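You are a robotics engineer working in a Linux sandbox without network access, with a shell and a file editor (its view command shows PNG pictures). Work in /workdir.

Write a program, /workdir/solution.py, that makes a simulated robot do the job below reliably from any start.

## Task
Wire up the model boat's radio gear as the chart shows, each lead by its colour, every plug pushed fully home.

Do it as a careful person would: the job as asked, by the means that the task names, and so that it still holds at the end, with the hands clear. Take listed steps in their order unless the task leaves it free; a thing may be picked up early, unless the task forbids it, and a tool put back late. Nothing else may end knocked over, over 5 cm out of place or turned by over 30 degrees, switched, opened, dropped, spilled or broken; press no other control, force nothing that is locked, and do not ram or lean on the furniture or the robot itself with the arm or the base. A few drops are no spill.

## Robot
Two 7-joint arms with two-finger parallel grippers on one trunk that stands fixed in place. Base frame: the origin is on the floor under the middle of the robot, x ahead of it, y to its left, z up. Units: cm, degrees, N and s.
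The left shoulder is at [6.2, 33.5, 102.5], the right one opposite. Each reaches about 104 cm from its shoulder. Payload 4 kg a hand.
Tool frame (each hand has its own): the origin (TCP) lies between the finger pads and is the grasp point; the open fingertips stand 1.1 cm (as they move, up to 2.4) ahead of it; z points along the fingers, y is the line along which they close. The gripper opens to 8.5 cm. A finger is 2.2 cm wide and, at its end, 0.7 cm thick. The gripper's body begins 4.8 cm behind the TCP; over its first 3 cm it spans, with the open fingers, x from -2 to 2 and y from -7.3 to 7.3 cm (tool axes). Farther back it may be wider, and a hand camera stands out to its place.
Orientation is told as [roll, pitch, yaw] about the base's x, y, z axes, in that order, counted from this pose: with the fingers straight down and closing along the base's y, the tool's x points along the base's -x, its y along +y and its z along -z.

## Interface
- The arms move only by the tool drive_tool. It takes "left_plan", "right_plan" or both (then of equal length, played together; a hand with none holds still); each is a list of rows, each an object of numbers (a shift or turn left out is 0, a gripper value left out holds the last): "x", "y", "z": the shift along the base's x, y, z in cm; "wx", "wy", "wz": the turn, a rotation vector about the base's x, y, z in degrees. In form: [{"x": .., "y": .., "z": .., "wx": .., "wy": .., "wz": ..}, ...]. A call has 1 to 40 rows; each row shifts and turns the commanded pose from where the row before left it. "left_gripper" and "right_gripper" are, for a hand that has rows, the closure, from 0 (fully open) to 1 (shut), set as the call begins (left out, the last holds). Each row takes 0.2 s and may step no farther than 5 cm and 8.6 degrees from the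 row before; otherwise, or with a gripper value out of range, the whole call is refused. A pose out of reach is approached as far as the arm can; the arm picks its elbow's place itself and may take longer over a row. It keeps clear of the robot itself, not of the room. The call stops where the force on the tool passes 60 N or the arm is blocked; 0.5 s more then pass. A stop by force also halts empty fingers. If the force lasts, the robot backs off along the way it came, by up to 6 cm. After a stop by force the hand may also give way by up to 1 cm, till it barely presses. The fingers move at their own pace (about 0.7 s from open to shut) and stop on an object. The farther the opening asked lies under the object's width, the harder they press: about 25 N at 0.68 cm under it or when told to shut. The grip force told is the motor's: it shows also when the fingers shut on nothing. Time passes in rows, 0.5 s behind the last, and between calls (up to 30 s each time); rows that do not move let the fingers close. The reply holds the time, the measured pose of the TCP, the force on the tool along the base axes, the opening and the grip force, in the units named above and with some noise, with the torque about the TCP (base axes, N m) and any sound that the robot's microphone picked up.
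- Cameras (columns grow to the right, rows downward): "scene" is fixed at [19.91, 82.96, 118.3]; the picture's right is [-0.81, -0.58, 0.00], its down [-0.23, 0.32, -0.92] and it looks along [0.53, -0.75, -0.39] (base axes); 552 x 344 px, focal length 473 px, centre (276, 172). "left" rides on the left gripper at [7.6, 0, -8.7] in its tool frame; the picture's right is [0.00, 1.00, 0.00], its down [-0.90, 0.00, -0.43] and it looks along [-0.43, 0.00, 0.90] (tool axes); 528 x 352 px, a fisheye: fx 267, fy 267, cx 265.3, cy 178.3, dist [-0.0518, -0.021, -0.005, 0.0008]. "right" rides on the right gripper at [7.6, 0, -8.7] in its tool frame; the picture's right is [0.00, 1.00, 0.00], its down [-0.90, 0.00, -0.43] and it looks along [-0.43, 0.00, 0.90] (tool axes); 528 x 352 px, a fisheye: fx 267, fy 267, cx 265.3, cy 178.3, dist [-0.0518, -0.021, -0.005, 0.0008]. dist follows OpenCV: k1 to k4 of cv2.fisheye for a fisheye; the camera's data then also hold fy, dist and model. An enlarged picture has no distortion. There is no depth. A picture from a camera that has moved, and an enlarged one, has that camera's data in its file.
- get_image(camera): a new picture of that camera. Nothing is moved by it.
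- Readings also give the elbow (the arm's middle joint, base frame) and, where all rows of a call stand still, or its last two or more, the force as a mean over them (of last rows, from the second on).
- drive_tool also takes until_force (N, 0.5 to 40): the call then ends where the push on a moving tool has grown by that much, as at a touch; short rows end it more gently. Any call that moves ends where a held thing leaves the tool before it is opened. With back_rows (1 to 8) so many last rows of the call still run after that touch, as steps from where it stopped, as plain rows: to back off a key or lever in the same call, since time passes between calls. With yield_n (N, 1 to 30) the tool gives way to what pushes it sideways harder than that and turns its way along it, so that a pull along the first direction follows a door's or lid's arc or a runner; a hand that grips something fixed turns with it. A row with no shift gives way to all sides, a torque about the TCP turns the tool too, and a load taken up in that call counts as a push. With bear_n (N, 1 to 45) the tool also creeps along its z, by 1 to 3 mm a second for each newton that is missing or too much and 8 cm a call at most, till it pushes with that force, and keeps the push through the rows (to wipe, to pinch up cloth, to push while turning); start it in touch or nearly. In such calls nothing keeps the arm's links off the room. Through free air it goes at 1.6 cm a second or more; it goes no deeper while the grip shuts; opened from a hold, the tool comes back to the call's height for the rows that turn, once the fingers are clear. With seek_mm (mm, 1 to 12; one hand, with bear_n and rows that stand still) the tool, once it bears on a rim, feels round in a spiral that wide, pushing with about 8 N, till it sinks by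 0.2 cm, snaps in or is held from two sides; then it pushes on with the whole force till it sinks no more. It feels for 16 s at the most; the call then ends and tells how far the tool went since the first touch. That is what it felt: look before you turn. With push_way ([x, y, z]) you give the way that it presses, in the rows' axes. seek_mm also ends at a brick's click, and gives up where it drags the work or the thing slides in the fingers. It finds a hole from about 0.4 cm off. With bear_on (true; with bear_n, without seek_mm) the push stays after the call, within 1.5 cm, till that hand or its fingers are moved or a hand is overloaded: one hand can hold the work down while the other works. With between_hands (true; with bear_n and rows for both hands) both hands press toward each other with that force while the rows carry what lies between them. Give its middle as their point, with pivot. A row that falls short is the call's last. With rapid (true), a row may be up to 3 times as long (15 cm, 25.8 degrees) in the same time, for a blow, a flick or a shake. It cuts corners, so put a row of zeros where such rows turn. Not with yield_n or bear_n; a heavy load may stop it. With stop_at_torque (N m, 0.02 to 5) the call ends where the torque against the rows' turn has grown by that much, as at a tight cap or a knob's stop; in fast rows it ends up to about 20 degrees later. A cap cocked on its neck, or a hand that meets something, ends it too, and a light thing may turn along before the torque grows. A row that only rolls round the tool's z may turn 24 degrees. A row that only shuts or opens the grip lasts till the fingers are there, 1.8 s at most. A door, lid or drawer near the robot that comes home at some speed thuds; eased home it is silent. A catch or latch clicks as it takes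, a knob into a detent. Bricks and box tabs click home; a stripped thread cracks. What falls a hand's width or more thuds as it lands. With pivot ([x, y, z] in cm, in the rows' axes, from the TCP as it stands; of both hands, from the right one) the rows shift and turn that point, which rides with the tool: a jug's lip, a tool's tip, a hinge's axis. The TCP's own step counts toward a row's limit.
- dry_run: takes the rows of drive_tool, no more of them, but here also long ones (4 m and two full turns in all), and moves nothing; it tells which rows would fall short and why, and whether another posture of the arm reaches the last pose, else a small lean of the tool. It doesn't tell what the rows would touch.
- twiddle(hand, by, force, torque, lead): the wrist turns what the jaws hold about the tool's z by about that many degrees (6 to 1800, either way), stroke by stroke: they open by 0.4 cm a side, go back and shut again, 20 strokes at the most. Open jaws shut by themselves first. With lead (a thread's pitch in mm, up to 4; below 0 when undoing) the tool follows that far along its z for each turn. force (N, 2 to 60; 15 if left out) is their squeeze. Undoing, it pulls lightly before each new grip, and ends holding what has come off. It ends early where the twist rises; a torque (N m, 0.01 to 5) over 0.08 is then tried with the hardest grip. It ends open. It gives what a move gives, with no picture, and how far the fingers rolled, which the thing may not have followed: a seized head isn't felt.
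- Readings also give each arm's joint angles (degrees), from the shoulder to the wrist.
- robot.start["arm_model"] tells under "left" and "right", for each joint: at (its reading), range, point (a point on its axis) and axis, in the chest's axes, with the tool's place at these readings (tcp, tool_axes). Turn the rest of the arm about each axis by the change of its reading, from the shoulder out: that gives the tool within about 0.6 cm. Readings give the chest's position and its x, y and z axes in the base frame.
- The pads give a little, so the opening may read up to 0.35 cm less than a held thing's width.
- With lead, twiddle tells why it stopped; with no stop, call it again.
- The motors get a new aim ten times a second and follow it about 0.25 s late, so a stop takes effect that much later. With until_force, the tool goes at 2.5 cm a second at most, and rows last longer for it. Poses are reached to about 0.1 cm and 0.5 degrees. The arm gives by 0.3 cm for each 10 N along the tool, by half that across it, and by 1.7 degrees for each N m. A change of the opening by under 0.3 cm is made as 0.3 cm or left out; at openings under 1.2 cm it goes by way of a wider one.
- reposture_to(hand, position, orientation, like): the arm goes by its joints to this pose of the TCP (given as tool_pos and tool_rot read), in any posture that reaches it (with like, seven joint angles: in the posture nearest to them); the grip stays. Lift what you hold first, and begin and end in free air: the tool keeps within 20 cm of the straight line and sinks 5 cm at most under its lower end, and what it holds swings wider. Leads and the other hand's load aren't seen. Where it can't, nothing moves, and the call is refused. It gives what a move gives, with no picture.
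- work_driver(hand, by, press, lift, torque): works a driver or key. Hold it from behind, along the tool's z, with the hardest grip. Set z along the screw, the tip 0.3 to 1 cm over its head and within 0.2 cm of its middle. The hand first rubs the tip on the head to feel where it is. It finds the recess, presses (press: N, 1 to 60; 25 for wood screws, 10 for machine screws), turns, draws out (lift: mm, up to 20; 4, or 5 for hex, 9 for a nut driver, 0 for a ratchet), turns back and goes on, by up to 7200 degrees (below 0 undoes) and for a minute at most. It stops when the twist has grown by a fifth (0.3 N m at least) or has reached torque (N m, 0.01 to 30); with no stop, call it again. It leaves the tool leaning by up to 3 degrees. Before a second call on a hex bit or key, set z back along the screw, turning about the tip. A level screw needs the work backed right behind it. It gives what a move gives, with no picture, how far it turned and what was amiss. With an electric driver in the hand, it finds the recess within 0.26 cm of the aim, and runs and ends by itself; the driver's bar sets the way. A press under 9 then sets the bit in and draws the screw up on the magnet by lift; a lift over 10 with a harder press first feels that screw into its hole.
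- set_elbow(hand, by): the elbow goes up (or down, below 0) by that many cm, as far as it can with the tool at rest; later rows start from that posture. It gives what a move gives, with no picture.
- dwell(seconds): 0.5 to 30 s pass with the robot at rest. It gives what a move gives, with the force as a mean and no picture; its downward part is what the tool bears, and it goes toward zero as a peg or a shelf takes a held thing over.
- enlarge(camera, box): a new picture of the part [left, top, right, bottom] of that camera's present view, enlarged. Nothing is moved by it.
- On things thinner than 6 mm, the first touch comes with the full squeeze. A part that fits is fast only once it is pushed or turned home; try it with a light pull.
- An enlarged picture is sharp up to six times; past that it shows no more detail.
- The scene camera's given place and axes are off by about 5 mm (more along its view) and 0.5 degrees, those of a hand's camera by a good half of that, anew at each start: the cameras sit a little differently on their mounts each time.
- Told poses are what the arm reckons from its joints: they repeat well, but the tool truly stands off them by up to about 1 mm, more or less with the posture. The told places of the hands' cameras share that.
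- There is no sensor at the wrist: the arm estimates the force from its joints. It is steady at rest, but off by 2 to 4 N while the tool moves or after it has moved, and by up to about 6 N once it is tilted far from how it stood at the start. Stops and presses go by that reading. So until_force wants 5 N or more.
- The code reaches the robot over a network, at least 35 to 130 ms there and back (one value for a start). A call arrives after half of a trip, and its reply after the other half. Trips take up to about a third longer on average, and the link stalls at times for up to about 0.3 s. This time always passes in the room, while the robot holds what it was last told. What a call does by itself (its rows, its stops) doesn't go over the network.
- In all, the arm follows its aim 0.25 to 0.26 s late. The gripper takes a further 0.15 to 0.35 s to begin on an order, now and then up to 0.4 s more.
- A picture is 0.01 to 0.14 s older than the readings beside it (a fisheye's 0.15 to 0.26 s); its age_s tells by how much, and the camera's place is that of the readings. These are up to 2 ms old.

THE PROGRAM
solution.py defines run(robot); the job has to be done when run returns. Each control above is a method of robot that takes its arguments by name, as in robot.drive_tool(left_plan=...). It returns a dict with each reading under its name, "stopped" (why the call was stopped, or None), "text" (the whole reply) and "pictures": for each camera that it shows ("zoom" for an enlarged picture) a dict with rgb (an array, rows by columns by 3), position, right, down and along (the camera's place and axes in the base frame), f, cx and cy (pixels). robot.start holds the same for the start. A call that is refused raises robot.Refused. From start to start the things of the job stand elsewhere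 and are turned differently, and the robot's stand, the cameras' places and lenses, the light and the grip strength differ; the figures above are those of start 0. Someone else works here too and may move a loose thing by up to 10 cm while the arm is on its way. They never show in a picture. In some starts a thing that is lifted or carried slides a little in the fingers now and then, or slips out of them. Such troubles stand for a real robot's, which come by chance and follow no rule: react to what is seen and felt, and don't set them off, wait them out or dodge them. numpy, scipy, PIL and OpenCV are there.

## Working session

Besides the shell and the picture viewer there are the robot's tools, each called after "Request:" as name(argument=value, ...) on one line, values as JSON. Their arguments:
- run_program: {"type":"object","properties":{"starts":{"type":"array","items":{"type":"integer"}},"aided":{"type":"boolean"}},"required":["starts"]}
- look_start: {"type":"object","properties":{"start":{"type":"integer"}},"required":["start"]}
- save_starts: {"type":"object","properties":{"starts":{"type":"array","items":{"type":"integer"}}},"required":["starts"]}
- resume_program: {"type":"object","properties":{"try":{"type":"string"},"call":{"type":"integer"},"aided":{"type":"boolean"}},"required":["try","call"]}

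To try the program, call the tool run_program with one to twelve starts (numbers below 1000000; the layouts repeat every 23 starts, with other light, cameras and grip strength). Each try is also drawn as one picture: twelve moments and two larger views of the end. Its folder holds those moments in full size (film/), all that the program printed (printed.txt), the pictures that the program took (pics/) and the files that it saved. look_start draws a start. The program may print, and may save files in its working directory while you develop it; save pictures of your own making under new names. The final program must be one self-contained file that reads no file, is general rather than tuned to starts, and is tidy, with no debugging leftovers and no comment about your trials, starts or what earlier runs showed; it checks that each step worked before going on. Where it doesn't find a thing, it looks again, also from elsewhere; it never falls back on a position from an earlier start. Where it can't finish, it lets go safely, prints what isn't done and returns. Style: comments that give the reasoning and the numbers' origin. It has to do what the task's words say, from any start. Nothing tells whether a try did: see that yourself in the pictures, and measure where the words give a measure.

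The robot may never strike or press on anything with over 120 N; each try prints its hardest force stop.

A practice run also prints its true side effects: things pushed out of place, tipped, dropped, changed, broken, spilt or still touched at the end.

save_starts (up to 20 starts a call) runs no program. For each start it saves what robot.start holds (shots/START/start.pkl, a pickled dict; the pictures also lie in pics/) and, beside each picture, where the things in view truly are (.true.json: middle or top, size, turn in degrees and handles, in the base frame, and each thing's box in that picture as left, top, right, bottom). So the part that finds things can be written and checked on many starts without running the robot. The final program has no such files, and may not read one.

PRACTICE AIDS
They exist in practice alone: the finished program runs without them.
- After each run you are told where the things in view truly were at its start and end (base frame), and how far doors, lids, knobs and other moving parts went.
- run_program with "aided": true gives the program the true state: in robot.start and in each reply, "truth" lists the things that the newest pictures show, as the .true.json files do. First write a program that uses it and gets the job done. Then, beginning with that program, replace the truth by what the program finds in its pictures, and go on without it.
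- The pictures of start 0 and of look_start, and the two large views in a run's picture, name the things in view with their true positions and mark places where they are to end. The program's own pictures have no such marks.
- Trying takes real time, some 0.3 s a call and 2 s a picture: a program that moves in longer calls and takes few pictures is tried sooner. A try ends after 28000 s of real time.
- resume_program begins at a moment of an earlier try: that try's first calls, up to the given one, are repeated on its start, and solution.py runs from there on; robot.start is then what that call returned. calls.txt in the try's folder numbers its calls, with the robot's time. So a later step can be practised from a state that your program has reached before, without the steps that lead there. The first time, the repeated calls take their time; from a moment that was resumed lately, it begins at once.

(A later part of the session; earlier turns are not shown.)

Request:
run_program(starts=[100,101,102,103,104,105,106,107,108,109,110,111], aided=false)

```text
start 100: the program ran to its end; ended at 1550 s after 833 calls; force stops 0; side effects: none; picture: runs/034_start100/film.png
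truly, at the start (base frame, cm): red lead middle [84.4, 28.0, 74.3]; red plug middle [76.7, 28.2, 74.6], turned -86.0 degrees; red plug middle [77.1, 22.8, 74.6], turned -85.0 degrees; orange lead middle [84.9, 30.8, 74.3]; orange plug middle [79.0, 38.0, 74.6], turned -123.0 degrees; orange plug middle [75.9, 33.3, 74.7], turned -123.0 degrees; blue lead middle [85.2, 13.8, 74.2]; blue plug middle [78.6, 17.5, 74.6], turned -119.0 degrees; blue plug middle [75.9, 12.6, 74.6], turned -119.0 degrees; yellow lead middle [91.4, -4.8, 78.2]; yellow plug middle [84.8, 0.1, 74.6], turned -101.0 degrees; yellow plug middle [83.8, -5.3, 74.6], turned -101.0 degrees; green lead middle [84.1, -20.3, 74.2]; green plug middle [74.6, -20.6, 74.6], turned -72.0 degrees; green plug middle [76.3, -25.9, 74.6], turned -72.0 degrees; white lead middle [84.4, -5.4, 74.2]
truly, at the end (base frame, cm): red lead middle [62.7, 39.8, 81.4]; red plug middle [60.8, 32.8, 79.1], turned -113.0 degrees; red plug middle [60.8, 40.2, 79.5], turned -58.0 degrees; orange lead middle [65.2, 26.7, 82.5]; orange plug middle [60.8, 22.2, 79.1], turned 142.0 degrees; orange plug middle [60.9, 28.4, 79.1], turned -67.0 degrees; blue lead middle [64.3, 10.7, 80.8]; blue plug middle [60.8, 6.0, 79.5], turned -110.0 degrees; blue plug middle [60.8, 17.8, 79.1], turned -98.0 degrees; yellow lead middle [63.1, 7.9, 80.1]; yellow plug middle [60.8, 13.4, 78.9], turned -170.0 degrees; yellow plug middle [60.8, -1.4, 78.7], turned -44.0 degrees; green lead middle [64.2, -10.2, 80.5]; green plug middle [60.8, -17.6, 79.3], turned -76.0 degrees; green plug middle [60.8, -5.8, 78.7], turned -14.0 degrees; white lead middle [65.1, -17.9, 83.0]

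start 101: the program ran to its end; ended at 1355 s after 762 calls; force stops 0; side effects: none; picture: runs/034_start101/film.png
truly, at the start (base frame, cm): red lead middle [83.9, 14.0, 74.2]; red plug middle [74.9, 16.6, 74.6], turned -89.0 degrees; red plug middle [75.0, 11.0, 74.6], turned -89.0 degrees; orange lead middle [82.6, 27.9, 74.2]; orange plug middle [74.3, 32.1, 74.6], turned -99.0 degrees; orange plug middle [73.4, 26.7, 74.6], turned -100.0 degrees; blue lead middle [81.1, 0.7, 74.2]; blue plug middle [73.2, 5.8, 74.6], turned -106.0 degrees; blue plug middle [71.7, 0.4, 74.6], turned -106.0 degrees; yellow lead middle [81.4, -24.1, 74.2]; yellow plug middle [73.1, -19.5, 74.6], turned -102.0 degrees; yellow plug middle [71.9, -24.9, 74.6], turned -102.0 degrees; green lead middle [85.9, -41.4, 74.2]; green plug middle [79.1, -34.6, 74.6], turned -118.0 degrees; green plug middle [76.5, -39.5, 74.6], turned -118.0 degrees; white lead middle [83.0, -15.2, 74.2]
truly, at the end (base frame, cm): red lead middle [62.9, 30.2, 81.5]; red plug middle [60.8, 22.8, 79.1], turned -93.0 degrees; red plug middle [60.8, 30.2, 79.5], turned -19.0 degrees; orange lead middle [63.5, 11.7, 83.0]; orange plug middle [60.8, 12.2, 79.1], turned -154.0 degrees; orange plug middle [60.8, 18.4, 79.1], turned -100.0 degrees; blue lead middle [65.8, 2.3, 81.2]; blue plug middle [60.8, 7.8, 79.1], turned -100.0 degrees; blue plug middle [60.8, -4.0, 79.5], turned -61.0 degrees; yellow lead middle [62.6, -1.8, 81.7]; yellow plug middle [60.8, -11.4, 78.7], turned -71.0 degrees; yellow plug middle [60.8, 3.4, 78.9], turned -21.0 degrees; green lead middle [57.7, -19.8, 80.5]; green plug middle [60.8, -15.8, 78.7], turned 144.0 degrees; green plug middle [60.8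, -27.6, 79.3], turned -106.0 degrees; white lead middle [65.4, -27.3, 81.7]

start 102: the program ran to its end; ended at 1300 s after 731 calls; force stops 0; side effects: none; picture: runs/034_start102/film.png
truly, at the start (base frame, cm): red lead middle [84.8, 30.9, 74.2]; red plug middle [75.5, 31.5, 74.6], turned -77.0 degrees; red plug middle [76.7, 26.1, 74.6], turned -77.0 degrees; orange lead middle [81.5, 41.3, 74.2]; orange plug middle [72.2, 41.5, 74.6], turned -74.0 degrees; orange plug middle [73.7, 36.2, 74.6], turned -74.0 degrees; blue lead middle [81.0, 16.4, 74.2]; blue plug middle [71.6, 15.8, 74.6], turned -70.0 degrees; blue plug middle [73.6, 10.6, 74.6], turned -70.0 degrees; yellow lead middle [89.3, -13.4, 74.2]; yellow plug middle [83.0, -11.2, 74.6], turned -97.0 degrees; yellow plug middle [82.3, -16.6, 74.6], turned -98.0 degrees; green lead middle [80.5, -29.2, 74.2]; green plug middle [73.8, -22.4, 74.6], turned -118.0 degrees; green plug middle [71.1, -27.3, 74.6], turned -119.0 degrees; white lead middle [87.0, 0.2, 74.2]
truly, at the end (base frame, cm): red lead middle [66.0, 37.1, 83.0]; red plug middle [60.8, 40.2, 79.5], turned -96.0 degrees; red plug middle [60.8, 32.8, 79.1], turned -16.0 degrees; orange lead middle [64.2, 22.8, 81.8]; orange plug middle [60.7, 22.2, 79.1], turned -132.0 degrees; orange plug middle [60.8, 28.4, 79.1], turned -62.0 degrees; blue lead middle [65.9, 12.9, 83.5]; blue plug middle [60.8, 17.8, 79.1], turned -88.0 degrees; blue plug middle [60.8, 6.0, 79.5], turned -57.0 degrees; yellow lead middle [58.4, 9.2, 81.0]; yellow plug middle [60.8, 13.4, 78.9], turned 42.0 degrees; yellow plug middle [60.8, -1.4, 78.7], turned -82.0 degrees; green lead middle [63.8, -9.7, 80.2]; green plug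 middle [60.8, -17.6, 79.3], turned -81.0 degrees; green plug middle [60.8, -5.8, 78.7], turned -19.0 degrees; white lead middle [63.6, -19.9, 82.2]

start 103: the program ran to its end; ended at 1450 s after 802 calls; force stops 0; side effects: none; picture: runs/034_start103/film.png
truly, at the start (base frame, cm): red lead middle [87.8, 6.4, 75.7]; red plug middle [80.9, 12.6, 74.6], turned -108.0 degrees; red plug middle [79.2, 7.3, 74.6], turned -108.0 degrees; orange lead middle [76.7, 35.9, 74.2]; orange plug middle [67.7, 33.3, 74.6], turned -57.0 degrees; orange plug middle [70.8, 28.7, 74.6], turned -57.0 degrees; blue lead middle [81.7, 12.6, 74.2]; blue plug middle [72.8, 15.7, 74.6], turned -93.0 degrees; blue plug middle [72.6, 10.2, 74.6], turned -93.0 degrees; yellow lead middle [85.7, -31.1, 74.2]; yellow plug middle [76.7, -27.5, 74.6], turned -96.0 degrees; yellow plug middle [76.6, -33.1, 74.6], turned -94.0 degrees; green lead middle [83.6, -42.5, 74.2]; green plug middle [75.5, -37.5, 74.6], turned -105.0 degrees; green plug middle [74.1, -42.9, 74.6], turned -105.0 degrees; white lead middle [84.9, -17.2, 74.2]
truly, at the end (base frame, cm): red lead middle [65.0, 21.7, 81.7]; red plug middle [60.8, 17.8, 79.1], turned -88.0 degrees; red plug middle [60.8, 25.2, 79.5], turned -13.0 degrees; orange lead middle [64.5, 8.5, 80.3]; orange plug middle [60.8, 13.4, 79.1], turned -99.0 degrees; orange plug middle [60.8, 7.2, 79.1], turned 28.0 degrees; blue lead middle [59.8, -6.6, 80.3]; blue plug middle [60.9, -9.0, 79.5], turned -164.0 degrees; blue plug middle [60.8, 2.8, 79.1], turned -115.0 degrees; yellow lead middle [61.8, -6.2, 81.0]; yellow plug middle [60.8, -16.4, 78.7], turned -78.0 degrees; yellow plug middle [60.8, -1.6, 78.9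], turned -21.0 degrees; green lead middle [64.9, -27.6, 81.7]; green plug middle [60.8, -32.6, 79.3], turned -114.0 degrees; green plug middle [60.8, -20.8, 78.7], turned -86.0 degrees; white lead middle [64.2, -32.7, 83.9]

start 104: the program ran to its end; ended at 6071 s after 3941 calls; force stops 0; side effects: none; picture: runs/034_start104/film.png
truly, at the start (base frame, cm): red lead middle [86.8, 20.9, 74.2]; red plug middle [79.4, 22.6, 74.6], turned -94.0 degrees; red plug middle [79.1, 17.1, 74.6], turned -94.0 degrees; orange lead middle [80.8, 34.2, 74.2]; orange plug middle [73.8, 40.5, 74.6], turned -115.0 degrees; orange plug middle [71.5, 35.4, 74.6], turned -115.0 degrees; blue lead middle [82.1, 1.1, 74.2]; blue plug middle [76.2, 8.3, 74.6], turned -124.0 degrees; blue plug middle [73.1, 3.7, 74.6], turned -124.0 degrees; yellow lead middle [85.3, -16.8, 74.2]; yellow plug middle [76.8, -12.5, 74.6], turned -100.0 degrees; yellow plug middle [75.8, -17.9, 74.6], turned -100.0 degrees; green lead middle [82.8, -34.4, 74.2]; green plug middle [73.6, -31.5, 74.6], turned -91.0 degrees; green plug middle [73.6, -37.1, 74.6], turned -91.0 degrees; white lead middle [82.6, -8.2, 74.2]
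truly, at the end (base frame, cm): red lead middle [62.0, 34.7, 82.5]; red plug middle [60.8, 27.8, 79.1], turned -74.0 degrees; red plug middle [60.8, 35.2, 79.5], turned -71.0 degrees; orange lead middle [80.8, 34.2, 74.2]; orange plug middle [73.8, 40.5, 74.6], turned -115.0 degrees; orange plug middle [71.5, 35.4, 74.6], turned -115.0 degrees; blue lead middle [65.9, 7.6, 82.7]; blue plug middle [60.8, 12.8, 79.1], turned -94.0 degrees; blue plug middle [60.7, 1.0, 79.5], turned -59.0 degrees; yellow lead middle [64.4, 2.0, 80.1]; yellow plug middle [60.8, 8.4, 78.9], turned 163.0 degrees; yellow plug middle [60.8, -6.4, 78.7], turned -67.0 degrees; green lead middle [64.5, -14.2, 83.3]; green plug middle [60.8, -22.6, 79.3], turned -85.0 degrees; green plug middle [60.8, -10.8, 78.7], turned -28.0 degrees; white lead middle [65.0, -22.9, 83.2]
setback: no orange plug is to be seen
setback: no orange plug is to be seen
setback: no orange plug is to be seen
setback: no orange plug is to be seen
setback: no orange plug is to be seen
setback: no orange plug is to be seen
setback: no orange plug is to be seen
setback: no orange plug is to be seen
setback: no orange plug is to be seen
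setback: no orange plug is to be seen
setback: no orange plug is to be seen
setback: no orange plug is to be seen
setback: no orange plug is to be seen
setback: no orange plug is to be seen
setback: no orange plug is to be seen
setback: no orange plug is to be seen
setback: no orange plug is to be seen
setback: no orange plug is to be seen
setback: no orange plug is to be seen
setback: no orange plug is to be seen
setback: no orange plug is to be seen
setback: no orange plug is to be seen
setback: no orange plug is to be seen
setback: no orange plug is to be seen
setback: no orange plug is to be seen
setback: no orange plug is to be seen
setback: no orange plug is to be seen
setback: no orange plug is to be seen
setback: no orange plug is to be seen
setback: no orange plug is to be seen
setback: no orange plug is to be seen
setback: no orange plug is to be seen
setback: no orange plug is to be seen
setback: no orange plug is to be seen
setback: no orange plug is to be seen
setback: no orange plug is to be seen
setback: no orange plug is to be seen
setback: no orange plug is to be seen
setback: no orange plug is to be seen
setback: no orange plug is to be seen
setback: no orange plug is to be seen
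setback: no orange plug is to be seen
setback: no orange plug is to be seen
setback: no orange plug is to be seen
setback: no orange plug is to be seen
setback: no orange plug is to be seen
setback: no orange plug is to be seen
setback: no orange plug is to be seen
setback: no orange plug is to be seen
setback: no orange plug is to be seen
setback: no orange plug is to be seen
setback: no orange plug is to be seen
setback: no orange plug is to be seen
setback: no orange plug is to be seen
not done: the orange lead is not plugged into FUSE OUT
not done: the orange lead is not plugged into CONTROLLER POWER

start 105: the program ran to its end; ended at 1444 s after 781 calls; force stops 0; side effects: none; picture: runs/034_start105/film.png
truly, at the start (base frame, cm): red lead middle [81.9, 22.7, 74.2]; red plug middle [72.6, 21.9, 74.6], turned -68.0 degrees; red plug middle [74.7, 16.7, 74.6], turned -68.0 degrees; orange lead middle [87.4, 31.0, 74.2]; orange plug middle [81.9, 38.5, 74.6], turned -126.0 degrees; orange plug middle [78.6, 34.0, 74.6], turned -126.0 degrees; blue lead middle [81.0, 6.5, 74.2]; blue plug middle [72.5, 10.4, 74.6], turned -98.0 degrees; blue plug middle [71.8, 4.9, 74.6], turned -98.0 degrees; yellow lead middle [83.8, -24.9, 74.2]; yellow plug middle [78.2, -17.1, 74.6], turned -128.0 degrees; yellow plug middle [74.8, -21.5, 74.6], turned -128.0 degrees; green lead middle [77.9, -40.2, 74.2]; green plug middle [71.5, -33.1, 74.6], turned -121.0 degrees; green plug middle [68.6, -37.9, 74.6], turned -121.0 degrees; white lead middle [83.1, -14.2, 74.2]
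truly, at the end (base frame, cm): red lead middle [64.0, 34.3, 81.5]; red plug middle [60.8, 27.8, 79.1], turned -72.0 degrees; red plug middle [60.8, 35.2, 79.5], turned -51.0 degrees; orange lead middle [63.2, 16.5, 81.8]; orange plug middle [60.8, 17.2, 79.1], turned -144.0 degrees; orange plug middle [60.8, 23.4, 79.1], turned -86.0 degrees; blue lead middle [65.9, 7.6, 84.0]; blue plug middle [60.8, 12.8, 79.1], turned -97.0 degrees; blue plug middle [60.8, 1.0, 79.5], turned -64.0 degrees; yellow lead middle [57.0, 2.9, 81.4]; yellow plug middle [60.8, 8.4, 78.9], turned 170.0 degrees; yellow plug middle [60.8, -6.4, 78.7], turned -89.0 degrees; green lead middle [63.9, -14.6, 80.4]; green plug middle [60.8, -22.6, 79.3], turned -94.0 degrees; green plug middle [60.8, -10.8, 78.7], turned -16.0 degrees; white lead middle [63.5, -24.9, 80.9]
setback: something is in the fingers' way

start 106: the program ran to its end; ended at 1260 s after 689 calls; force stops 0; side effects: none; picture: runs/034_start106/film.png
truly, at the start (base frame, cm): red lead middle [84.5, 28.9, 74.2]; red plug middle [75.3, 26.8, 74.6], turned -60.0 degrees; red plug middle [78.1, 22.0, 74.6], turned -60.0 degrees; orange lead middle [87.6, 39.2, 74.2]; orange plug middle [79.3, 43.3, 74.6], turned -99.0 degrees; orange plug middle [78.4, 37.9, 74.6], turned -99.0 degrees; blue lead middle [81.3, 12.7, 74.2]; blue plug middle [72.2, 14.8, 74.6], turned -86.0 degrees; blue plug middle [72.6, 9.2, 74.6], turned -86.0 degrees; yellow lead middle [83.9, -17.8, 74.3]; yellow plug middle [77.1, -11.2, 74.6], turned -116.0 degrees; yellow plug middle [74.4, -16.2, 74.6], turned -115.0 degrees; green lead middle [84.1, -22.4, 74.3]; green plug middle [74.7, -20.8, 74.6], turned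 -86.0 degrees; green plug middle [75.4, -26.3, 74.6], turned -83.0 degrees; white lead middle [84.8, -3.8, 74.2]
truly, at the end (base frame, cm): red lead middle [63.7, 39.7, 81.5]; red plug middle [60.8, 32.8, 79.1], turned -68.0 degrees; red plug middle [60.8, 40.2, 79.5], turned -48.0 degrees; orange lead middle [63.9, 22.1, 81.9]; orange plug middle [60.8, 22.2, 79.1], turned -138.0 degrees; orange plug middle [60.8, 28.4, 79.1], turned -81.0 degrees; blue lead middle [65.4, 12.9, 80.9]; blue plug middle [60.8, 17.8, 79.1], turned -90.0 degrees; blue plug middle [60.8, 6.0, 79.5], turned -51.0 degrees; yellow lead middle [63.9, 7.7, 80.9]; yellow plug middle [60.8, -1.4, 78.7], turned -80.0 degrees; yellow plug middle [60.8, 13.4, 78.9], turned -21.0 degrees; green lead middle [65.3, -11.9, 80.1]; green plug middle [60.8, -5.8, 78.7], turned -65.0 degrees; green plug middle [60.8, -17.6, 79.3], turned -44.0 degrees; white lead middle [64.4, -19.4, 81.8]

start 107: the program ran to its end; ended at 1222 s after 662 calls; force stops 0; side effects: none; picture: runs/034_start107/film.png
truly, at the start (base frame, cm): red lead middle [82.0, 20.1, 74.2]; red plug middle [74.9, 26.2, 74.6], turned -113.0 degrees; red plug middle [72.7, 21.1, 74.6], turned -114.0 degrees; orange lead middle [80.6, 34.8, 74.2]; orange plug middle [71.4, 36.4, 74.6], turned -82.0 degrees; orange plug middle [72.1, 30.9, 74.6], turned -82.0 degrees; blue lead middle [84.6, 6.9, 74.2]; blue plug middle [77.6, 13.2, 74.6], turned -115.0 degrees; blue plug middle [75.3, 8.2, 74.6], turned -115.0 degrees; yellow lead middle [85.8, -18.6, 74.2]; yellow plug middle [77.2, -16.3, 74.6], turned -94.0 degrees; yellow plug middle [76.8, -21.8, 74.6], turned -94.0 degrees; green lead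 middle [84.5, -31.1, 74.2]; green plug middle [75.5, -28.0, 74.6], turned -92.0 degrees; green plug middle [75.3, -33.5, 74.6], turned -92.0 degrees; white lead middle [83.8, -3.6, 74.2]
truly, at the end (base frame, cm): red lead middle [65.6, 29.5, 84.1]; red plug middle [60.8, 35.2, 79.5], turned -154.0 degrees; red plug middle [60.8, 27.8, 79.1], turned -69.0 degrees; orange lead middle [63.4, 16.7, 81.8]; orange plug middle [60.8, 17.2, 79.1], turned -147.0 degrees; orange plug middle [60.8, 23.4, 79.1], turned -82.0 degrees; blue lead middle [65.4, 5.0, 81.3]; blue plug middle [60.8, 12.8, 79.1], turned -152.0 degrees; blue plug middle [60.8, 1.0, 79.5], turned -116.0 degrees; yellow lead middle [62.3, 3.8, 80.6]; yellow plug middle [60.8, -6.4, 78.7], turned -69.0 degrees; yellow plug middle [60.8, 8.4, 78.9], turned -15.0 degrees; green lead middle [63.9, -14.8, 80.3]; green plug middle [60.8, -22.6, 79.3], turned -90.0 degrees; green plug middle [60.8, -10.8, 78.7], turned -15.0 degrees; white lead middle [60.0, -22.9, 86.1]

start 108: the program ran to its end; ended at 1245 s after 689 calls; force stops 0; side effects: none; picture: runs/034_start108/film.png
truly, at the start (base frame, cm): red lead middle [81.2, 22.3, 74.2]; red plug middle [72.0, 22.7, 74.6], turned -79.0 degrees; red plug middle [73.2, 17.3, 74.6], turned -72.0 degrees; orange lead middle [83.8, 31.6, 74.2]; orange plug middle [74.6, 32.9, 74.6], turned -81.0 degrees; orange plug middle [75.5, 27.5, 74.6], turned -81.0 degrees; blue lead middle [82.2, 13.3, 74.2]; blue plug middle [72.7, 13.0, 74.6], turned -73.0 degrees; blue plug middle [74.8, 7.8, 74.6], turned -68.0 degrees; yellow lead middle [88.0, -13.0, 74.3]; yellow plug middle [81.8, -5.6, 74.6], turned -92.0 degrees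; yellow plug middle [81.6, -11.2, 74.6], turned -92.0 degrees; green lead middle [81.4, -24.8, 74.2]; green plug middle [71.9, -25.0, 74.6], turned -72.0 degrees; green plug middle [73.6, -30.3, 74.6], turned -72.0 degrees; white lead middle [82.1, -3.3, 74.2]
truly, at the end (base frame, cm): red lead middle [64.1, 34.3, 81.8]; red plug middle [60.8, 27.8, 79.1], turned -74.0 degrees; red plug middle [60.8, 35.2, 79.5], turned -57.0 degrees; orange lead middle [65.1, 17.6, 84.7]; orange plug middle [60.9, 17.1, 79.2], turned -87.0 degrees; orange plug middle [60.9, 23.3, 79.2], turned 35.0 degrees; blue lead middle [65.9, 7.7, 83.1]; blue plug middle [60.8, 12.8, 79.1], turned -114.0 degrees; blue plug middle [60.8, 1.0, 79.5], turned -68.0 degrees; yellow lead middle [64.4, -1.0, 82.0]; yellow plug middle [60.8, 8.4, 78.9], turned -108.0 degrees; yellow plug middle [60.8, -6.4, 78.7], turned -82.0 degrees; green lead middle [64.1, -14.9, 80.5]; green plug middle [60.8, -22.6, 79.3], turned -81.0 degrees; green plug middle [60.8, -10.8, 78.7], turned -24.0 degrees; white lead middle [65.0, -22.8, 83.4]

start 109: the program ran to its end; ended at 1375 s after 773 calls; force stops 0; side effects: none; picture: runs/034_start109/film.png
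truly, at the start (base frame, cm): red lead middle [83.1, 32.8, 74.4]; red plug middle [73.8, 32.9, 74.6], turned -73.0 degrees; red plug middle [75.3, 27.6, 74.6], turned -74.0 degrees; orange lead middle [80.2, 38.5, 74.2]; orange plug middle [72.7, 44.1, 74.6], turned -110.0 degrees; orange plug middle [70.9, 38.9, 74.6], turned -110.0 degrees; blue lead middle [81.7, 14.0, 74.2]; blue plug middle [73.5, 18.4, 74.6], turned -101.0 degrees; blue plug middle [72.4, 12.9, 74.6], turned -101.0 degrees; yellow lead middle [87.5, -7.9, 74.2]; yellow plug middle [79.7, -4.6, 74.6], turned -97.0 degrees; yellow plug middle [79.0, -10.1, 74.6], turned -97.0 degrees; green lead middle [86.5, -18.8, 74.2]; green plug middle [76.9, -19.6, 74.6], turned -69.0 degrees; green plug middle [78.9, -24.7, 74.6], turned -69.0 degrees; white lead middle [80.7, 1.9, 74.2]
truly, at the end (base frame, cm): red lead middle [65.8, 41.4, 81.6]; red plug middle [60.8, 45.2, 79.5], turned -87.0 degrees; red plug middle [60.8, 37.8, 79.1], turned -61.0 degrees; orange lead middle [58.1, 26.6, 82.4]; orange plug middle [60.8, 33.4, 79.1], turned -58.0 degrees; orange plug middle [60.8, 27.2, 79.1], turned 47.0 degrees; blue lead middle [65.9, 18.0, 83.1]; blue plug middle [60.8, 22.8, 79.1], turned -73.0 degrees; blue plug middle [60.8, 11.0, 79.5], turned -46.0 degrees; yellow lead middle [58.1, 14.0, 80.8]; yellow plug middle [60.8, 18.4, 78.9], turned 126.0 degrees; yellow plug middle [60.8, 3.6, 78.7], turned -80.0 degrees; green lead middle [64.2, -5.6, 80.7]; green plug middle [60.8, -12.6, 79.3], turned -73.0 degrees; green plug middle [60.8, -0.8, 78.7], turned -15.0 degrees; white lead middle [64.0, -14.4, 81.0]

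start 110: the program ran to its end; ended at 1823 s after 987 calls; force stops 0; side effects: none; picture: runs/034_start110/film.png
truly, at the start (base frame, cm): red lead middle [81.4, 25.8, 74.3]; red plug middle [75.7, 33.0, 74.6], turned -125.0 degrees; red plug middle [72.3, 28.7, 74.7], turned -123.0 degrees; orange lead middle [80.5, 40.8, 74.2]; orange plug middle [72.3, 45.2, 74.6], turned -101.0 degrees; orange plug middle [71.2, 39.8, 74.6], turned -101.0 degrees; blue lead middle [80.5, 23.2, 74.3]; blue plug middle [71.0, 22.3, 74.7], turned -67.0 degrees; blue plug middle [73.4, 17.4, 74.7], turned -70.0 degrees; yellow lead middle [81.7, -9.1, 74.2]; yellow plug middle [72.2, -8.4, 74.6], turned -78.0 degrees; yellow plug middle [73.4, -13.8, 74.6], turned -78.0 degrees; green lead middle [90.5, -18.6, 74.2]; green plug middle [81.2, -16.3, 74.6], turned -87.0 degrees; green plug middle [81.4, -21.8, 74.6], turned -87.0 degrees; white lead middle [82.0, 5.3, 74.2]
truly, at the end (base frame, cm): red lead middle [65.9, 41.0, 82.9]; red plug middle [60.8, 37.8, 79.1], turned 129.0 degrees; red plug middle [60.9, 45.2, 79.6], turned 62.0 degrees; orange lead middle [64.5, 28.1, 82.0]; orange plug middle [60.8, 27.2, 79.1], turned -128.0 degrees; orange plug middle [60.8, 33.4, 79.1], turned -70.0 degrees; blue lead middle [65.8, 18.8, 82.5]; blue plug middle [60.8, 22.8, 79.1], turned -77.0 degrees; blue plug middle [60.8, 11.0, 79.5], turned -53.0 degrees; yellow lead middle [65.3, 11.2, 81.8]; yellow plug middle [60.8, 18.4, 78.9], turned 154.0 degrees; yellow plug middle [60.8, 3.6, 78.7], turned -84.0 degrees; green lead middle [66.0, -7.3, 82.2]; green plug middle [60.8, -0.8, 78.7], turned -134.0 degrees; green plug middle [60.8, -12.6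, 79.3], turned -91.0 degrees; white lead middle [62.9, -11.0, 80.7]
setback: something is in the fingers' way

start 111: the program ran to its end; ended at 1533 s after 816 calls; force stops 0; side effects: none; picture: runs/034_start111/film.png
truly, at the start (base frame, cm): red lead middle [81.9, 22.7, 74.4]; red plug middle [72.6, 22.4, 74.6], turned -71.0 degrees; red plug middle [74.2, 17.2, 74.6], turned -73.0 degrees; orange lead middle [80.5, 27.3, 74.2]; orange plug middle [75.4, 34.9, 74.6], turned -127.0 degrees; orange plug middle [71.6, 30.8, 74.6], turned -128.0 degrees; blue lead middle [82.3, 5.2, 74.2]; blue plug middle [74.8, 10.8, 74.6], turned -109.0 degrees; blue plug middle [72.9, 5.6, 74.6], turned -110.0 degrees; yellow lead middle [84.1, -20.3, 74.2]; yellow plug middle [76.1, -15.0, 74.6], turned -107.0 degrees; yellow plug middle [74.5, -20.3, 74.6], turned -107.0 degrees; green lead middle [92.9, -28.0, 74.2]; green plug middle [83.5, -26.1, 74.6], turned -60.0 degrees; green plug middle [86.3, -30.9, 74.6], turned -60.0 degrees; white lead middle [85.3, -3.7, 74.2]
truly, at the end (base frame, cm): red lead middle [64.0, 34.3, 81.7]; red plug middle [60.8, 27.8, 79.1], turned -72.0 degrees; red plug middle [60.8, 35.2, 79.5], turned -56.0 degrees; orange lead middle [63.5, 16.7, 82.2]; orange plug middle [60.8, 17.2, 79.1], turned -138.0 degrees; orange plug middle [60.8, 23.4, 79.1], turned -86.0 degrees; blue lead middle [66.0, 7.4, 82.8]; blue plug middle [60.8, 12.8, 79.1], turned -95.0 degrees; blue plug middle [60.8, 1.0, 79.5], turned -56.0 degrees; yellow lead middle [56.9, 2.8, 81.8]; yellow plug middle [60.8, 8.4, 78.9], turned -168.0 degrees; yellow plug middle [60.8, -6.4, 78.7], turned -82.0 degrees; green lead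 middle [65.0, -19.0, 82.8]; green plug middle [60.8, -10.8, 78.7], turned -107.0 degrees; green plug middle [60.8, -22.6, 79.3], turned -99.0 degrees; white lead middle [64.1, -23.3, 83.4]
```

```bash
cd /workdir && ls runs/034_start104 && ls runs/034_start104/pics | head -30 && ls runs/034_start104/pics | wc -l && head -40 runs/034_start104/calls.txt && sed -n 420,760p solution.py
```

```text
calls.txt
film
film.png
pics
printed.txt
solution.py
000_left.json
000_left.png
000_right.json
000_right.png
000_scene.json
000_scene.png
002_scene.json
002_scene.png
003_left.json
003_left.png
004_right.json
004_right.png
006_zoom.json
006_zoom.png
007_zoom.json
007_zoom.png
010_zoom.json
010_zoom.png
011_zoom.json
011_zoom.png
013_zoom.json
013_zoom.png
014_zoom.json
014_zoom.png
017_zoom.json
017_zoom.png
018_zoom.json
018_zoom.png
020_zoom.json
020_zoom.png
3334
1 2.0 s drive_tool
2 2.1 s get_image
3 2.3 s get_image
4 2.4 s get_image
5 5.5 s drive_tool
6 5.7 s enlarge
7 5.8 s enlarge
8 8.7 s drive_tool
9 8.8 s enlarge
10 8.9 s enlarge
11 11.8 s drive_tool
12 12.0 s enlarge
13 12.1 s enlarge
14 16.2 s drive_tool
15 16.4 s enlarge
16 16.5 s enlarge
17 18.0 s drive_tool
18 18.1 s enlarge
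19 18.2 s enlarge
20 22.4 s drive_tool
21 22.5 s enlarge
22 22.7 s enlarge
23 25.4 s drive_tool
24 25.5 s enlarge
25 25.7 s enlarge
26 30.8 s drive_tool
27 31.0 s enlarge
28 31.1 s enlarge
29 34.4 s drive_tool
30 35.8 s drive_tool
31 44.2 s reposture_to
32 44.4 s enlarge
33 46.4 s drive_tool
34 46.5 s enlarge
35 49.0 s drive_tool
36 49.1 s enlarge
37 59.7 s drive_tool
38 59.8 s enlarge
39 62.1 s drive_tool
40 62.2 s enlarge
    normals = [np.broadcast_to(sign * side, points[0].shape) for sign in (-1, 1)]
    for along, radius, angles in rims:
        end = middle + along * pin
        sight = unit(end - eye)
        squash = (sight * pin).sum(-1, keepdims=True)
        outward = np.sign(along) * unit(pin - squash * sight)
        turn = np.radians(angles)[:, None]
        points.append(end + radius * (np.cos(turn) * side + np.abs(squash) * np.sin(turn) * outward))
        normals.append(unit(np.abs(squash) * np.cos(turn) * side + np.sin(turn) * outward))
    return np.concatenate(points, 1), np.concatenate(normals, 1)


def likeness(poses, colour, views, probes=(0.06, 0.14, 0.28)):
    """For each view and pose, how much of the outline has the colour inside and not outside."""
    scores = []
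    for view in views:
        points, normals = outline(poses, view.at)
        image = colour_map(view, colour)
        steps = [view.sample(image, points - d * normals) - view.sample(image, points + d * normals) for d in probes]
        scores.append((np.clip(steps, -0.3, 1.0) * view.sees(points)).mean((0, 2)))
    return np.array(scores)


def climb(score, start, spread, rounds=9, count=160):
    """Maximise by drawing trials round the best ones so far (the cross-entropy method)."""
    chance = np.random.default_rng(0)
    best, shape = np.array(start, float), np.diag(np.square(spread)) + 1e-12 * np.eye(len(start))
    for _ in range(rounds):
        trials = best + chance.normal(size=(count, len(best))) @ np.linalg.cholesky(shape).T
        top = trials[np.argsort(-score(trials))[:count // 8]]
        shape = 0.3 * shape + 0.7 * (top - best).T @ (top - best) / len(top)
        best = top.mean(0)
    return best


def fit_plug(plug, views, spread):
    """The pose near `plug` that suits the views best."""
    def score(poses):
        stray = ((poses - plug.pose) / np.maximum(spread, 1e-3)) ** 2
        return likeness(poses, plug.colour, views).mean(0) - 0.002 * stray.sum(1)

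    pose = climb(score, plug.pose, spread)
    return Plug(plug.colour, pose, likeness(pose[None], plug.colour, views).mean())


def fullness(pose, colour, view):
    """Share of the barrel's inside that stands out from its surroundings; lettering has gaps."""
    image, pin = colour_map(view, colour), pin_way(pose)
    side = unit(np.cross(pin, pose[:3] - view.at))
    inside = pose[:3] + np.linspace(-1.2, 1.2, 17)[:, None, None] * pin + np.linspace(-0.4, 0.4, 7)[:, None] * side
    points, normals = outline(pose[None], view.at)
    inside, around = view.sample(image, inside), np.median(view.sample(image, points + 0.3 * normals))
    return np.mean(inside - around > 0.5 * max(np.percentile(inside, 75) - around, 0.3)) ** 2


def cord_sign(plug, views):
    """How clearly a cord leaves the tail, 3.4 cm from the middle, where a pin would have ended."""
    fan = np.repeat(plug.pose[None, None], 5, 0).repeat(25, 1)
    fan[..., 3] += np.linspace(-30, 30, 25)
    fan[..., 4] += np.linspace(-8, 8, 5)[:, None]
    ridges = [v.sample(colour_map(v, plug.colour), plug.at - 3.4 * pin_way(fan)) for v in views]
    return np.mean([np.minimum(r.max(1) - np.median(r, axis=1), 1.0) for r in ridges])


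def disc(radius):
    size = 2 * int(round(radius)) + 1
    return cv2.getStructuringElement(cv2.MORPH_ELLIPSE, (size, size))


def find_plugs(colour, views, board, spot, half):
    """All plugs of this colour within `half` of `spot` that two of the views agree on, the clearest first."""
    step, found = 0.12, []
    grid = level_grid(np.r_[spot[:2], board.table + BARREL_RADIUS], half + 3.0, step)
    for view in views:
        # Barrels are wider than cords and narrower than modules or the chart's fields.
        flat = view.sample(colour_map(view, colour), grid)
        blobs = cv2.morphologyEx(flat, cv2.MORPH_OPEN, disc(0.4 / step)) - cv2.morphologyEx(flat, cv2.MORPH_OPEN, disc(1.0 / step))
        blobs = cv2.GaussianBlur(np.minimum(blobs, 1.0) * view.sees(grid), (0, 0), 0.6 / step)
        peaks = (blobs == cv2.dilate(blobs, disc(1.2 / step))) & (blobs > 0.25) & board.open_to_plugs(grid)
        for peak in grid[peaks][np.argsort(-blobs[peaks])][:10]:
            seeing = [v for v in views if v.sees(peak, 8)]
            if len(seeing) < 2 or any(np.linalg.norm(view.slide(p.at, peak[2]) - peak) < 1.3 for p in found):
                continue
            # One view gives the line of sight; the others tell how high on it the plug is.
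            places = np.array([view.slide(peak, board.table + h) for h in np.arange(BARREL_RADIUS, 9.0, 0.55)])
            poses = np.array([[*at, yaw, pitch] for at in places[board.clearance(places) > 0.2]
                              for yaw in range(0, 360, 15) for pitch in (0, 35, 70)])
            if not len(poses):
                continue
            rough = likeness(poses, colour, seeing, (0.35,)).mean(0)
            if rough.max() < PLUG_SEEN:
                continue
            ends = [fit_plug(Plug(colour, pose), seeing, [0.3, 0.3, 0.4, 10, 12])
                    for pose in (poses[rough.argmax()], poses[rough.argmax()] * [1, 1, 1, 1, -1] + [0, 0, 0, 180, 0])]
            for end in ends:  # a plug is as sure as its second best view
                scores = likeness(end.pose[None], colour, seeing)[:, 0] * [fullness(end.pose, colour, v) for v in seeing]
                end.score = np.sort(scores)[-2] * (0.6 + 0.4 * cord_sign(end, seeing)) * (end.pitch > -45)
            plug = max(ends, key=lambda p: p.score)
            if (plug.score > PLUG_SEEN and plug.at[2] > board.table and board.open_to_plugs(plug.at)
                    and board.clearance(plug.at) > 0.3 and all(np.linalg.norm(plug.at - p.at) > 1.1 for p in found)):
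                found.append(plug)
    return sorted(found, key=lambda p: -p.score)


TRACE_STEP = 0.6


def streak_map(view, colour, spot):
    """Like colour_map, from 0 to 1, but only for what is under 2 cm wide at the distance of `spot`."""
    width = int(2.0 * view.focal[0] / ((spot - view.at) @ view.axes[:, 2])) | 1
    streaks = cv2.morphologyEx(colour_map(view, colour), cv2.MORPH_TOPHAT, np.ones((width, width), np.uint8))
    return ramp(streaks, 0.4, 1.2) if colour == "white" else streaks


def cord_points(colour, views, spot, half, heights):
    """Places (x, y) round `spot` where all views show this lead at one of these heights."""
    streaks = [cv2.dilate(streak_map(v, colour, spot), disc(2)) for v in views]
    points = [np.full((1, 2), 1e3)]
    for height in heights:
        grid = level_grid(np.r_[spot[:2], height], half, 0.15)
        seen = np.array([v.sees(grid) for v in views])
        shown = np.array([v.sample(s, grid) > 0.5 for v, s in zip(views, streaks)])
        points.append(grid[(shown | ~seen).all(0) & (2 * seen.sum(0) > len(views))][:, :2])
    return np.concatenate(points)


def trace_cord(plug, views, board, length):
    """Points along the cord from a plug's tail on, as far as it shows within this length (a beam search)."""
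    step, bends = TRACE_STEP, np.random.default_rng(0).normal(size=(60, 3)) * 0.25
    streaks = [cv2.GaussianBlur(streak_map(v, plug.colour, plug.at), (0, 0), 1.5) for v in views]
    paths, ways = (plug.at - RELIEF_END * plug.pin)[None, None], -plug.pin[None]
    totals, shown = np.zeros(1), np.ones((1, 1))
    for _ in range(int(length / step)):
        next_ways = unit(ways[:, None] + bends)
        ends = paths[:, -1:] + step * next_ways
        seen = np.mean([v.sample(s, ends) * v.sees(ends) for v, s in zip(views, streaks)], axis=0)
        buried = (ends[..., 2] < board.table - 0.1) | (board.clearance(ends) < -0.2)
        gains = totals[:, None] + seen - 0.8 * ((next_ways - ways[:, None]) ** 2).sum(-1) - buried
        i, j = np.unravel_index(np.argsort(-gains.ravel())[:80], gains.shape)
        paths, shown = np.concatenate([paths[i], ends[i, j, None]], 1), np.c_[shown[i], seen[i, j]]
        ways, totals = next_ways[i, j], gains[i, j]
    lost = np.flatnonzero(np.convolve(shown[0], np.ones(3) / 3, "valid") < 0.4)
    return paths[0, :lost[0] + 1] if len(lost) else paths[0]


def believable(plug, views, board):
    """A plug that does not show clearly has to lie on something and have a cord.

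    White lettering on the modules and the chart, and the light along the board's edge, can pass for a white plug.
    """
    lying = 0.35 < plug.at[2] - board.floor(plug.at) < 1.8 and -15 < plug.pitch < 45
    if plug.colour != "white":
        sure, likely = plug.score > PLUG_SURE, plug.score > PLUG_LIKELY and lying
    else:
        behind = board.to_board(plug.at)[0] - BOARD_BACK
        sure, likely = plug.score > 0.8 and lying and behind > 0, plug.score > 0.6 and lying and 2 < behind < 19
    return sure or (likely and len(trace_cord(plug, views, board, 6.0)) > 7)


def edge_map(view, blur):
    """The direction of edges as (cos, sin) of twice its angle, about 1 long on any clear edge, faint or strong."""
    if blur not in view.maps:
        log = np.log(cv2.GaussianBlur(view.rgb.astype(np.float32), (0, 0), 1.2) + 15.0)
        dx, dy = (cv2.Sobel(log, cv2.CV_32F, *order, scale=0.125) for order in ((1, 0), (0, 1)))
        power = (dx ** 2 + dy ** 2).sum(2)
        doubled = np.dstack([(dx ** 2 - dy ** 2).sum(2), 2 * (dx * dy).sum(2)])
        scale = (power + cv2.dilate(power, disc(3))) / 2 + 0.015 ** 2  # the last is the pictures' grain
        view.maps[blur] = cv2.GaussianBlur(doubled / scale[..., None], (0, 0), blur)
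    return view.maps[blur]


def edge_share(poses, colour, view, blur):
    """Like likeness, for one close view.

    The glossy barrel and the pin mirror what is round them, so here any edge that runs the right way
    counts, also those inside the outline (at angles below 0).
    """
    shoulder, tip = PIN_RIMS[colour in POWER_LEADS]
    flanks = [(-2.2, 0.26), (-1.85, 0.31), shoulder]
    rims = [(BARREL_HALF, 0.63, (25, 40, 55, 70, 110, 125, 140, 155)), (-1.33, 0.61, (20, 35, 50, 130, 145, 160)),
            (*shoulder, (30, 50, 130, 150)), (*tip, (60, 80, 100, 120))]
    inner = [(-1.24, 0.63, (-30, -50, -70, -90, -110, -130, -150)),
             (-1.33, 0.38, (-50, -90, -130)), (-RELIEF_END, 0.24, (-50, -90, -130))]
    points, normals = outline(poses, view.at, flanks, rims + inner)
    x, y = np.moveaxis(unit(view.project(points + 0.01 * normals) - view.project(points)), -1, 0)
    along = (view.sample(edge_map(view, blur), points) * np.dstack([x * x - y * y, 2 * x * y])).sum(-1)
    return 1.2 * along.mean(1) + 0.2 * likeness(poses, colour, [view], (0.06,))[0]


def find_hold(colour, hold, shots, leeway):
    """How the plug lies between the fingers in these (pose, view) pairs, and how well that shows.

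    One camera cannot tell how far along its line of sight the plug is; that is taken from `hold`.
    The plug may have turned by `leeway` degrees since, and have slid by 0.04 cm for each of them.
    """
    def in_tool(x):
        """x: slide along the plug, place across the jaws, depth, tilt (about the pads' middle)."""
        tilt = np.radians(x[:, 3:])
        pin = np.c_[-np.cos(tilt), 0 * tilt, np.sin(tilt)]
        return hold.pivot * [1, 0, 1] + (hold.ahead + x[:, :1]) * pin + np.c_[0 * tilt, x[:, 1:3]]

    def shown(x, blur):
        return np.mean([edge_share(np.c_[at + in_tool(x) @ tool_axes(yaw, lean).T, np.full(len(x), yaw), lean + x[:, 3]],
                                   colour, view, blur) for (at, yaw, lean), view in shots], axis=0)

    def score(x, blur=1.5):
        return shown(x, blur) - 0.004 * (((x - [0, 0, 0, hold.tilt]) / [0.6, 0.2, 0.05, 12]) ** 2).sum(1)

    trials = lattice(0.04 * np.arange(-leeway, leeway + 1, 2), np.arange(-0.24, 0.25, 0.08), 0.0,
                     hold.tilt + np.arange(-leeway, leeway + 1, 3))
    x = climb(score, trials[score(trials, 2.5).argmax()], [0.08, 0.04, 0.03, 3.0])
    at = in_tool(x[None])[0]
    return Hold(at - (at - CAMERA_AT) * x[2] / (at - CAMERA_AT)[2], x[3]), shown(x[None], 1.5)[0]


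def overlaid(colour, hold, pose, view):
    """Does another coloured lead's cord run across the held barrel?  One that does covers a tenth of it or more."""
    barrel = hold.at + np.linspace(-1.3, 1.1, 25)[:, None, None] * hold.pin + np.linspace(-0.5, 0.5, 11)[:, None] * [0, 1, 0]
    barrel = pose[0] + barrel @ tool_axes(*pose[1:]).T
    return any(np.mean(view.sample(colour_map(view, other), barrel) > 0.5) > 0.07 for other in HUES if other != colour)


def find_seat(colour, view, top):
    """How far a plug stands over the socket's rim at `top`, from a low view, and how well it shows."""
    across = bearing(top - view.at) + 90
    lift, aside, slant = lattice(np.arange(-0.3, 0.8, 0.03), np.arange(-0.24, 0.25, 0.03), np.arange(-4.0, 4.1, 2.0)).T
    poses = np.c_[top + np.outer(lift, UP) + np.outer(aside, heading(across)), np.full(len(lift), across), 90 + slant]
    poses[:, :3] -= BARREL_HALF * pin_way(poses)
    scores = edge_share(poses, colour, view, 1.5)
    return lift[scores.argmax()], scores.max()


# ---------------------------------------------------------------- moving

class Arms:
    """The robot's controls, with the latest readings.

    A pose is (TCP, yaw, lean), see tool_axes.  Yaw is not wrapped: it counts from the posture
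    in which the last joint is in the middle of its range, so a move never winds it past its end.
    """

    def __init__(self, robot):
        self.robot = robot
        self.reading = dict(robot.start)
        self.mounts = dict.fromkeys(HANDS, np.zeros(6))
        self.gains = dict.fromkeys(HANDS, np.ones(3, np.float32))
        self.heard = set()
        # The cameras' told places stand off the tools' by a fixed 1 to 2 mm; all is reckoned in the cameras' terms.
        self.offsets = {h: np.zeros(3) for h in HANDS}
        self.offsets = {h: robot.start["pictures"][h]["position"] - self.tcp(h) - self.axes(h) @ CAMERA_AT for h in HANDS}
        self.shoulder, self.yaw = {}, {}
        chest, chest_axes = np.array(self.reading["chest position"]), np.array(self.reading["chest axes"])
        for hand in HANDS:
            self.shoulder[hand] = chest + np.array(robot.start["arm_model"][hand]["point"][1]) @ chest_axes
            self.count_yaw(hand)
        self.first = {h: (View(robot.start["pictures"][h]), self.tcp(h), self.axes(h)) for h in HANDS}

    def count_yaw(self, hand):
        """With the fingers down the last joint's axis is upright: its angle tells which way the hand has turned."""
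        self.yaw[hand] = self.outward(hand, self.tcp(hand)) - SIDE[hand] * self.joints(hand)[6]
        self.yaw[hand] = self.pose(hand)[1]

    def call(self, control, **arguments):
        try:
            reply = getattr(self.robot, control)(**arguments)
        except self.robot.Refused as refusal:
            raise Setback(f"{control} was refused: {refusal}")
        self.reading.update(reply)
        for line in reply["text"].splitlines():  # a plug snaps as it latches, and pops as it comes loose
            self.heard |= {sound for sound in ("snap", "pop") if line.startswith("heard:") and sound in line}
        for hand in HANDS:
            self.yaw[hand] = self.pose(hand)[1]
        return reply

    def tcp(self, hand):
        return self.reading[hand + "_tool_pos"] + self.offsets[hand]

    def axes(self, hand):
        turn = Rotation.from_euler("xyz", self.reading[hand + "_tool_rot"], degrees=True)
        return turn.as_matrix() @ np.diag([-1.0, 1.0, -1.0])

    def gap(self, hand):
        return self.reading[hand + "_finger_gap"]

    def force(self, hand):
        return np.array(self.reading[hand + "_force"], float)

    def joints(self, hand):
        return self.reading[hand + "_joint angles"]

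    def pose(self, hand):
        axes = self.axes(hand)
        yaw = self.yaw[hand] + wrap(bearing(axes[:, 1]) + 90 - self.yaw[hand])
        return self.tcp(hand), yaw, np.degrees(np.arctan2(axes[:, 2] @ heading(yaw), -axes[2, 2]))

    def outward(self, hand, point):
        """The bearing of a point from the shoulder."""
        return bearing(point - self.shoulder[hand])

    def stretch(self, hand, pose):
        """How far the wrist is from the shoulder in this pose."""
        return np.linalg.norm(pose[0] - WRIST_TO_TCP * tool_axes(*pose[1:])[:, 2] - self.shoulder[hand])

    def within_reach(self, hand, tips, axes):
        """These tool axes, tipped about the fingertips toward the shoulder if the arm is too short."""
        way, length = tips - self.shoulder[hand], WRIST_TO_TCP + FINGERTIP
        far = np.linalg.norm(way)
        widest = np.arccos(np.clip((far ** 2 + length ** 2 - ARM_LENGTH ** 2) / (2 * far * length), -1, 1))
        excess = np.arccos(axes[:, 2] @ way / far) - widest
        return axes if excess <= 0 else Rotation.from_rotvec(excess * unit(np.cross(axes[:, 2], way))).as_matrix() @ axes

    def unfolded(self, hand, tips, yaw, lean, side):
        """This yaw, turned to that side of the arm as far as it takes to keep the elbow off its end."""
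        for _ in range(40):
            if np.linalg.norm(tips - (WRIST_TO_TCP + FINGERTIP) * tool_axes(yaw, lean)[:, 2] - self.shoulder[hand]) < ARM_FOLDED:
                yaw += side
        return yaw

    def rows(self, hand, poses, step):
        """Rows through these poses, on which the fingertips go along straight lines."""
        rows = []
        last, at, axes = self.pose(hand), self.tcp(hand), self.axes(hand)
        side = 1 if poses[-1][1] + last[1] > 2 * self.outward(hand, at) else -1
        for pose in poses:
            ends = [np.r_[fingertips(p), p[1:]] for p in (last, pose)]
            span = ends[1] - ends[0]
            count = int(max(1, np.ceil(np.linalg.norm(span[:3]) / step), np.ceil(np.linalg.norm(span[3:]) / 7.0)))
            for k in range(1, count + 1):
                now = ends[0] + span * k / count
                next_axes = self.within_reach(hand, now[:3], tool_axes(self.unfolded(hand, now[:3], *now[3:], side), now[4]))
                next_at = now[:3] - FINGERTIP * next_axes[:, 2]
                row = np.r_[next_at - at, Rotation.from_matrix(next_axes @ axes.T).as_rotvec(degrees=True)]
                parts = int(np.linalg.norm(row[3:]) / 8.5) + 1  # a row may turn by 8.6 degrees at most
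                rows += [row / parts] * parts
                at, axes = next_at, next_axes
            last = pose
        return rows

    def move(self, paths, gap=None, step=3.0, **options):
        """Drive the hands along their paths ({hand: poses}); returns why it stopped, or None.
```

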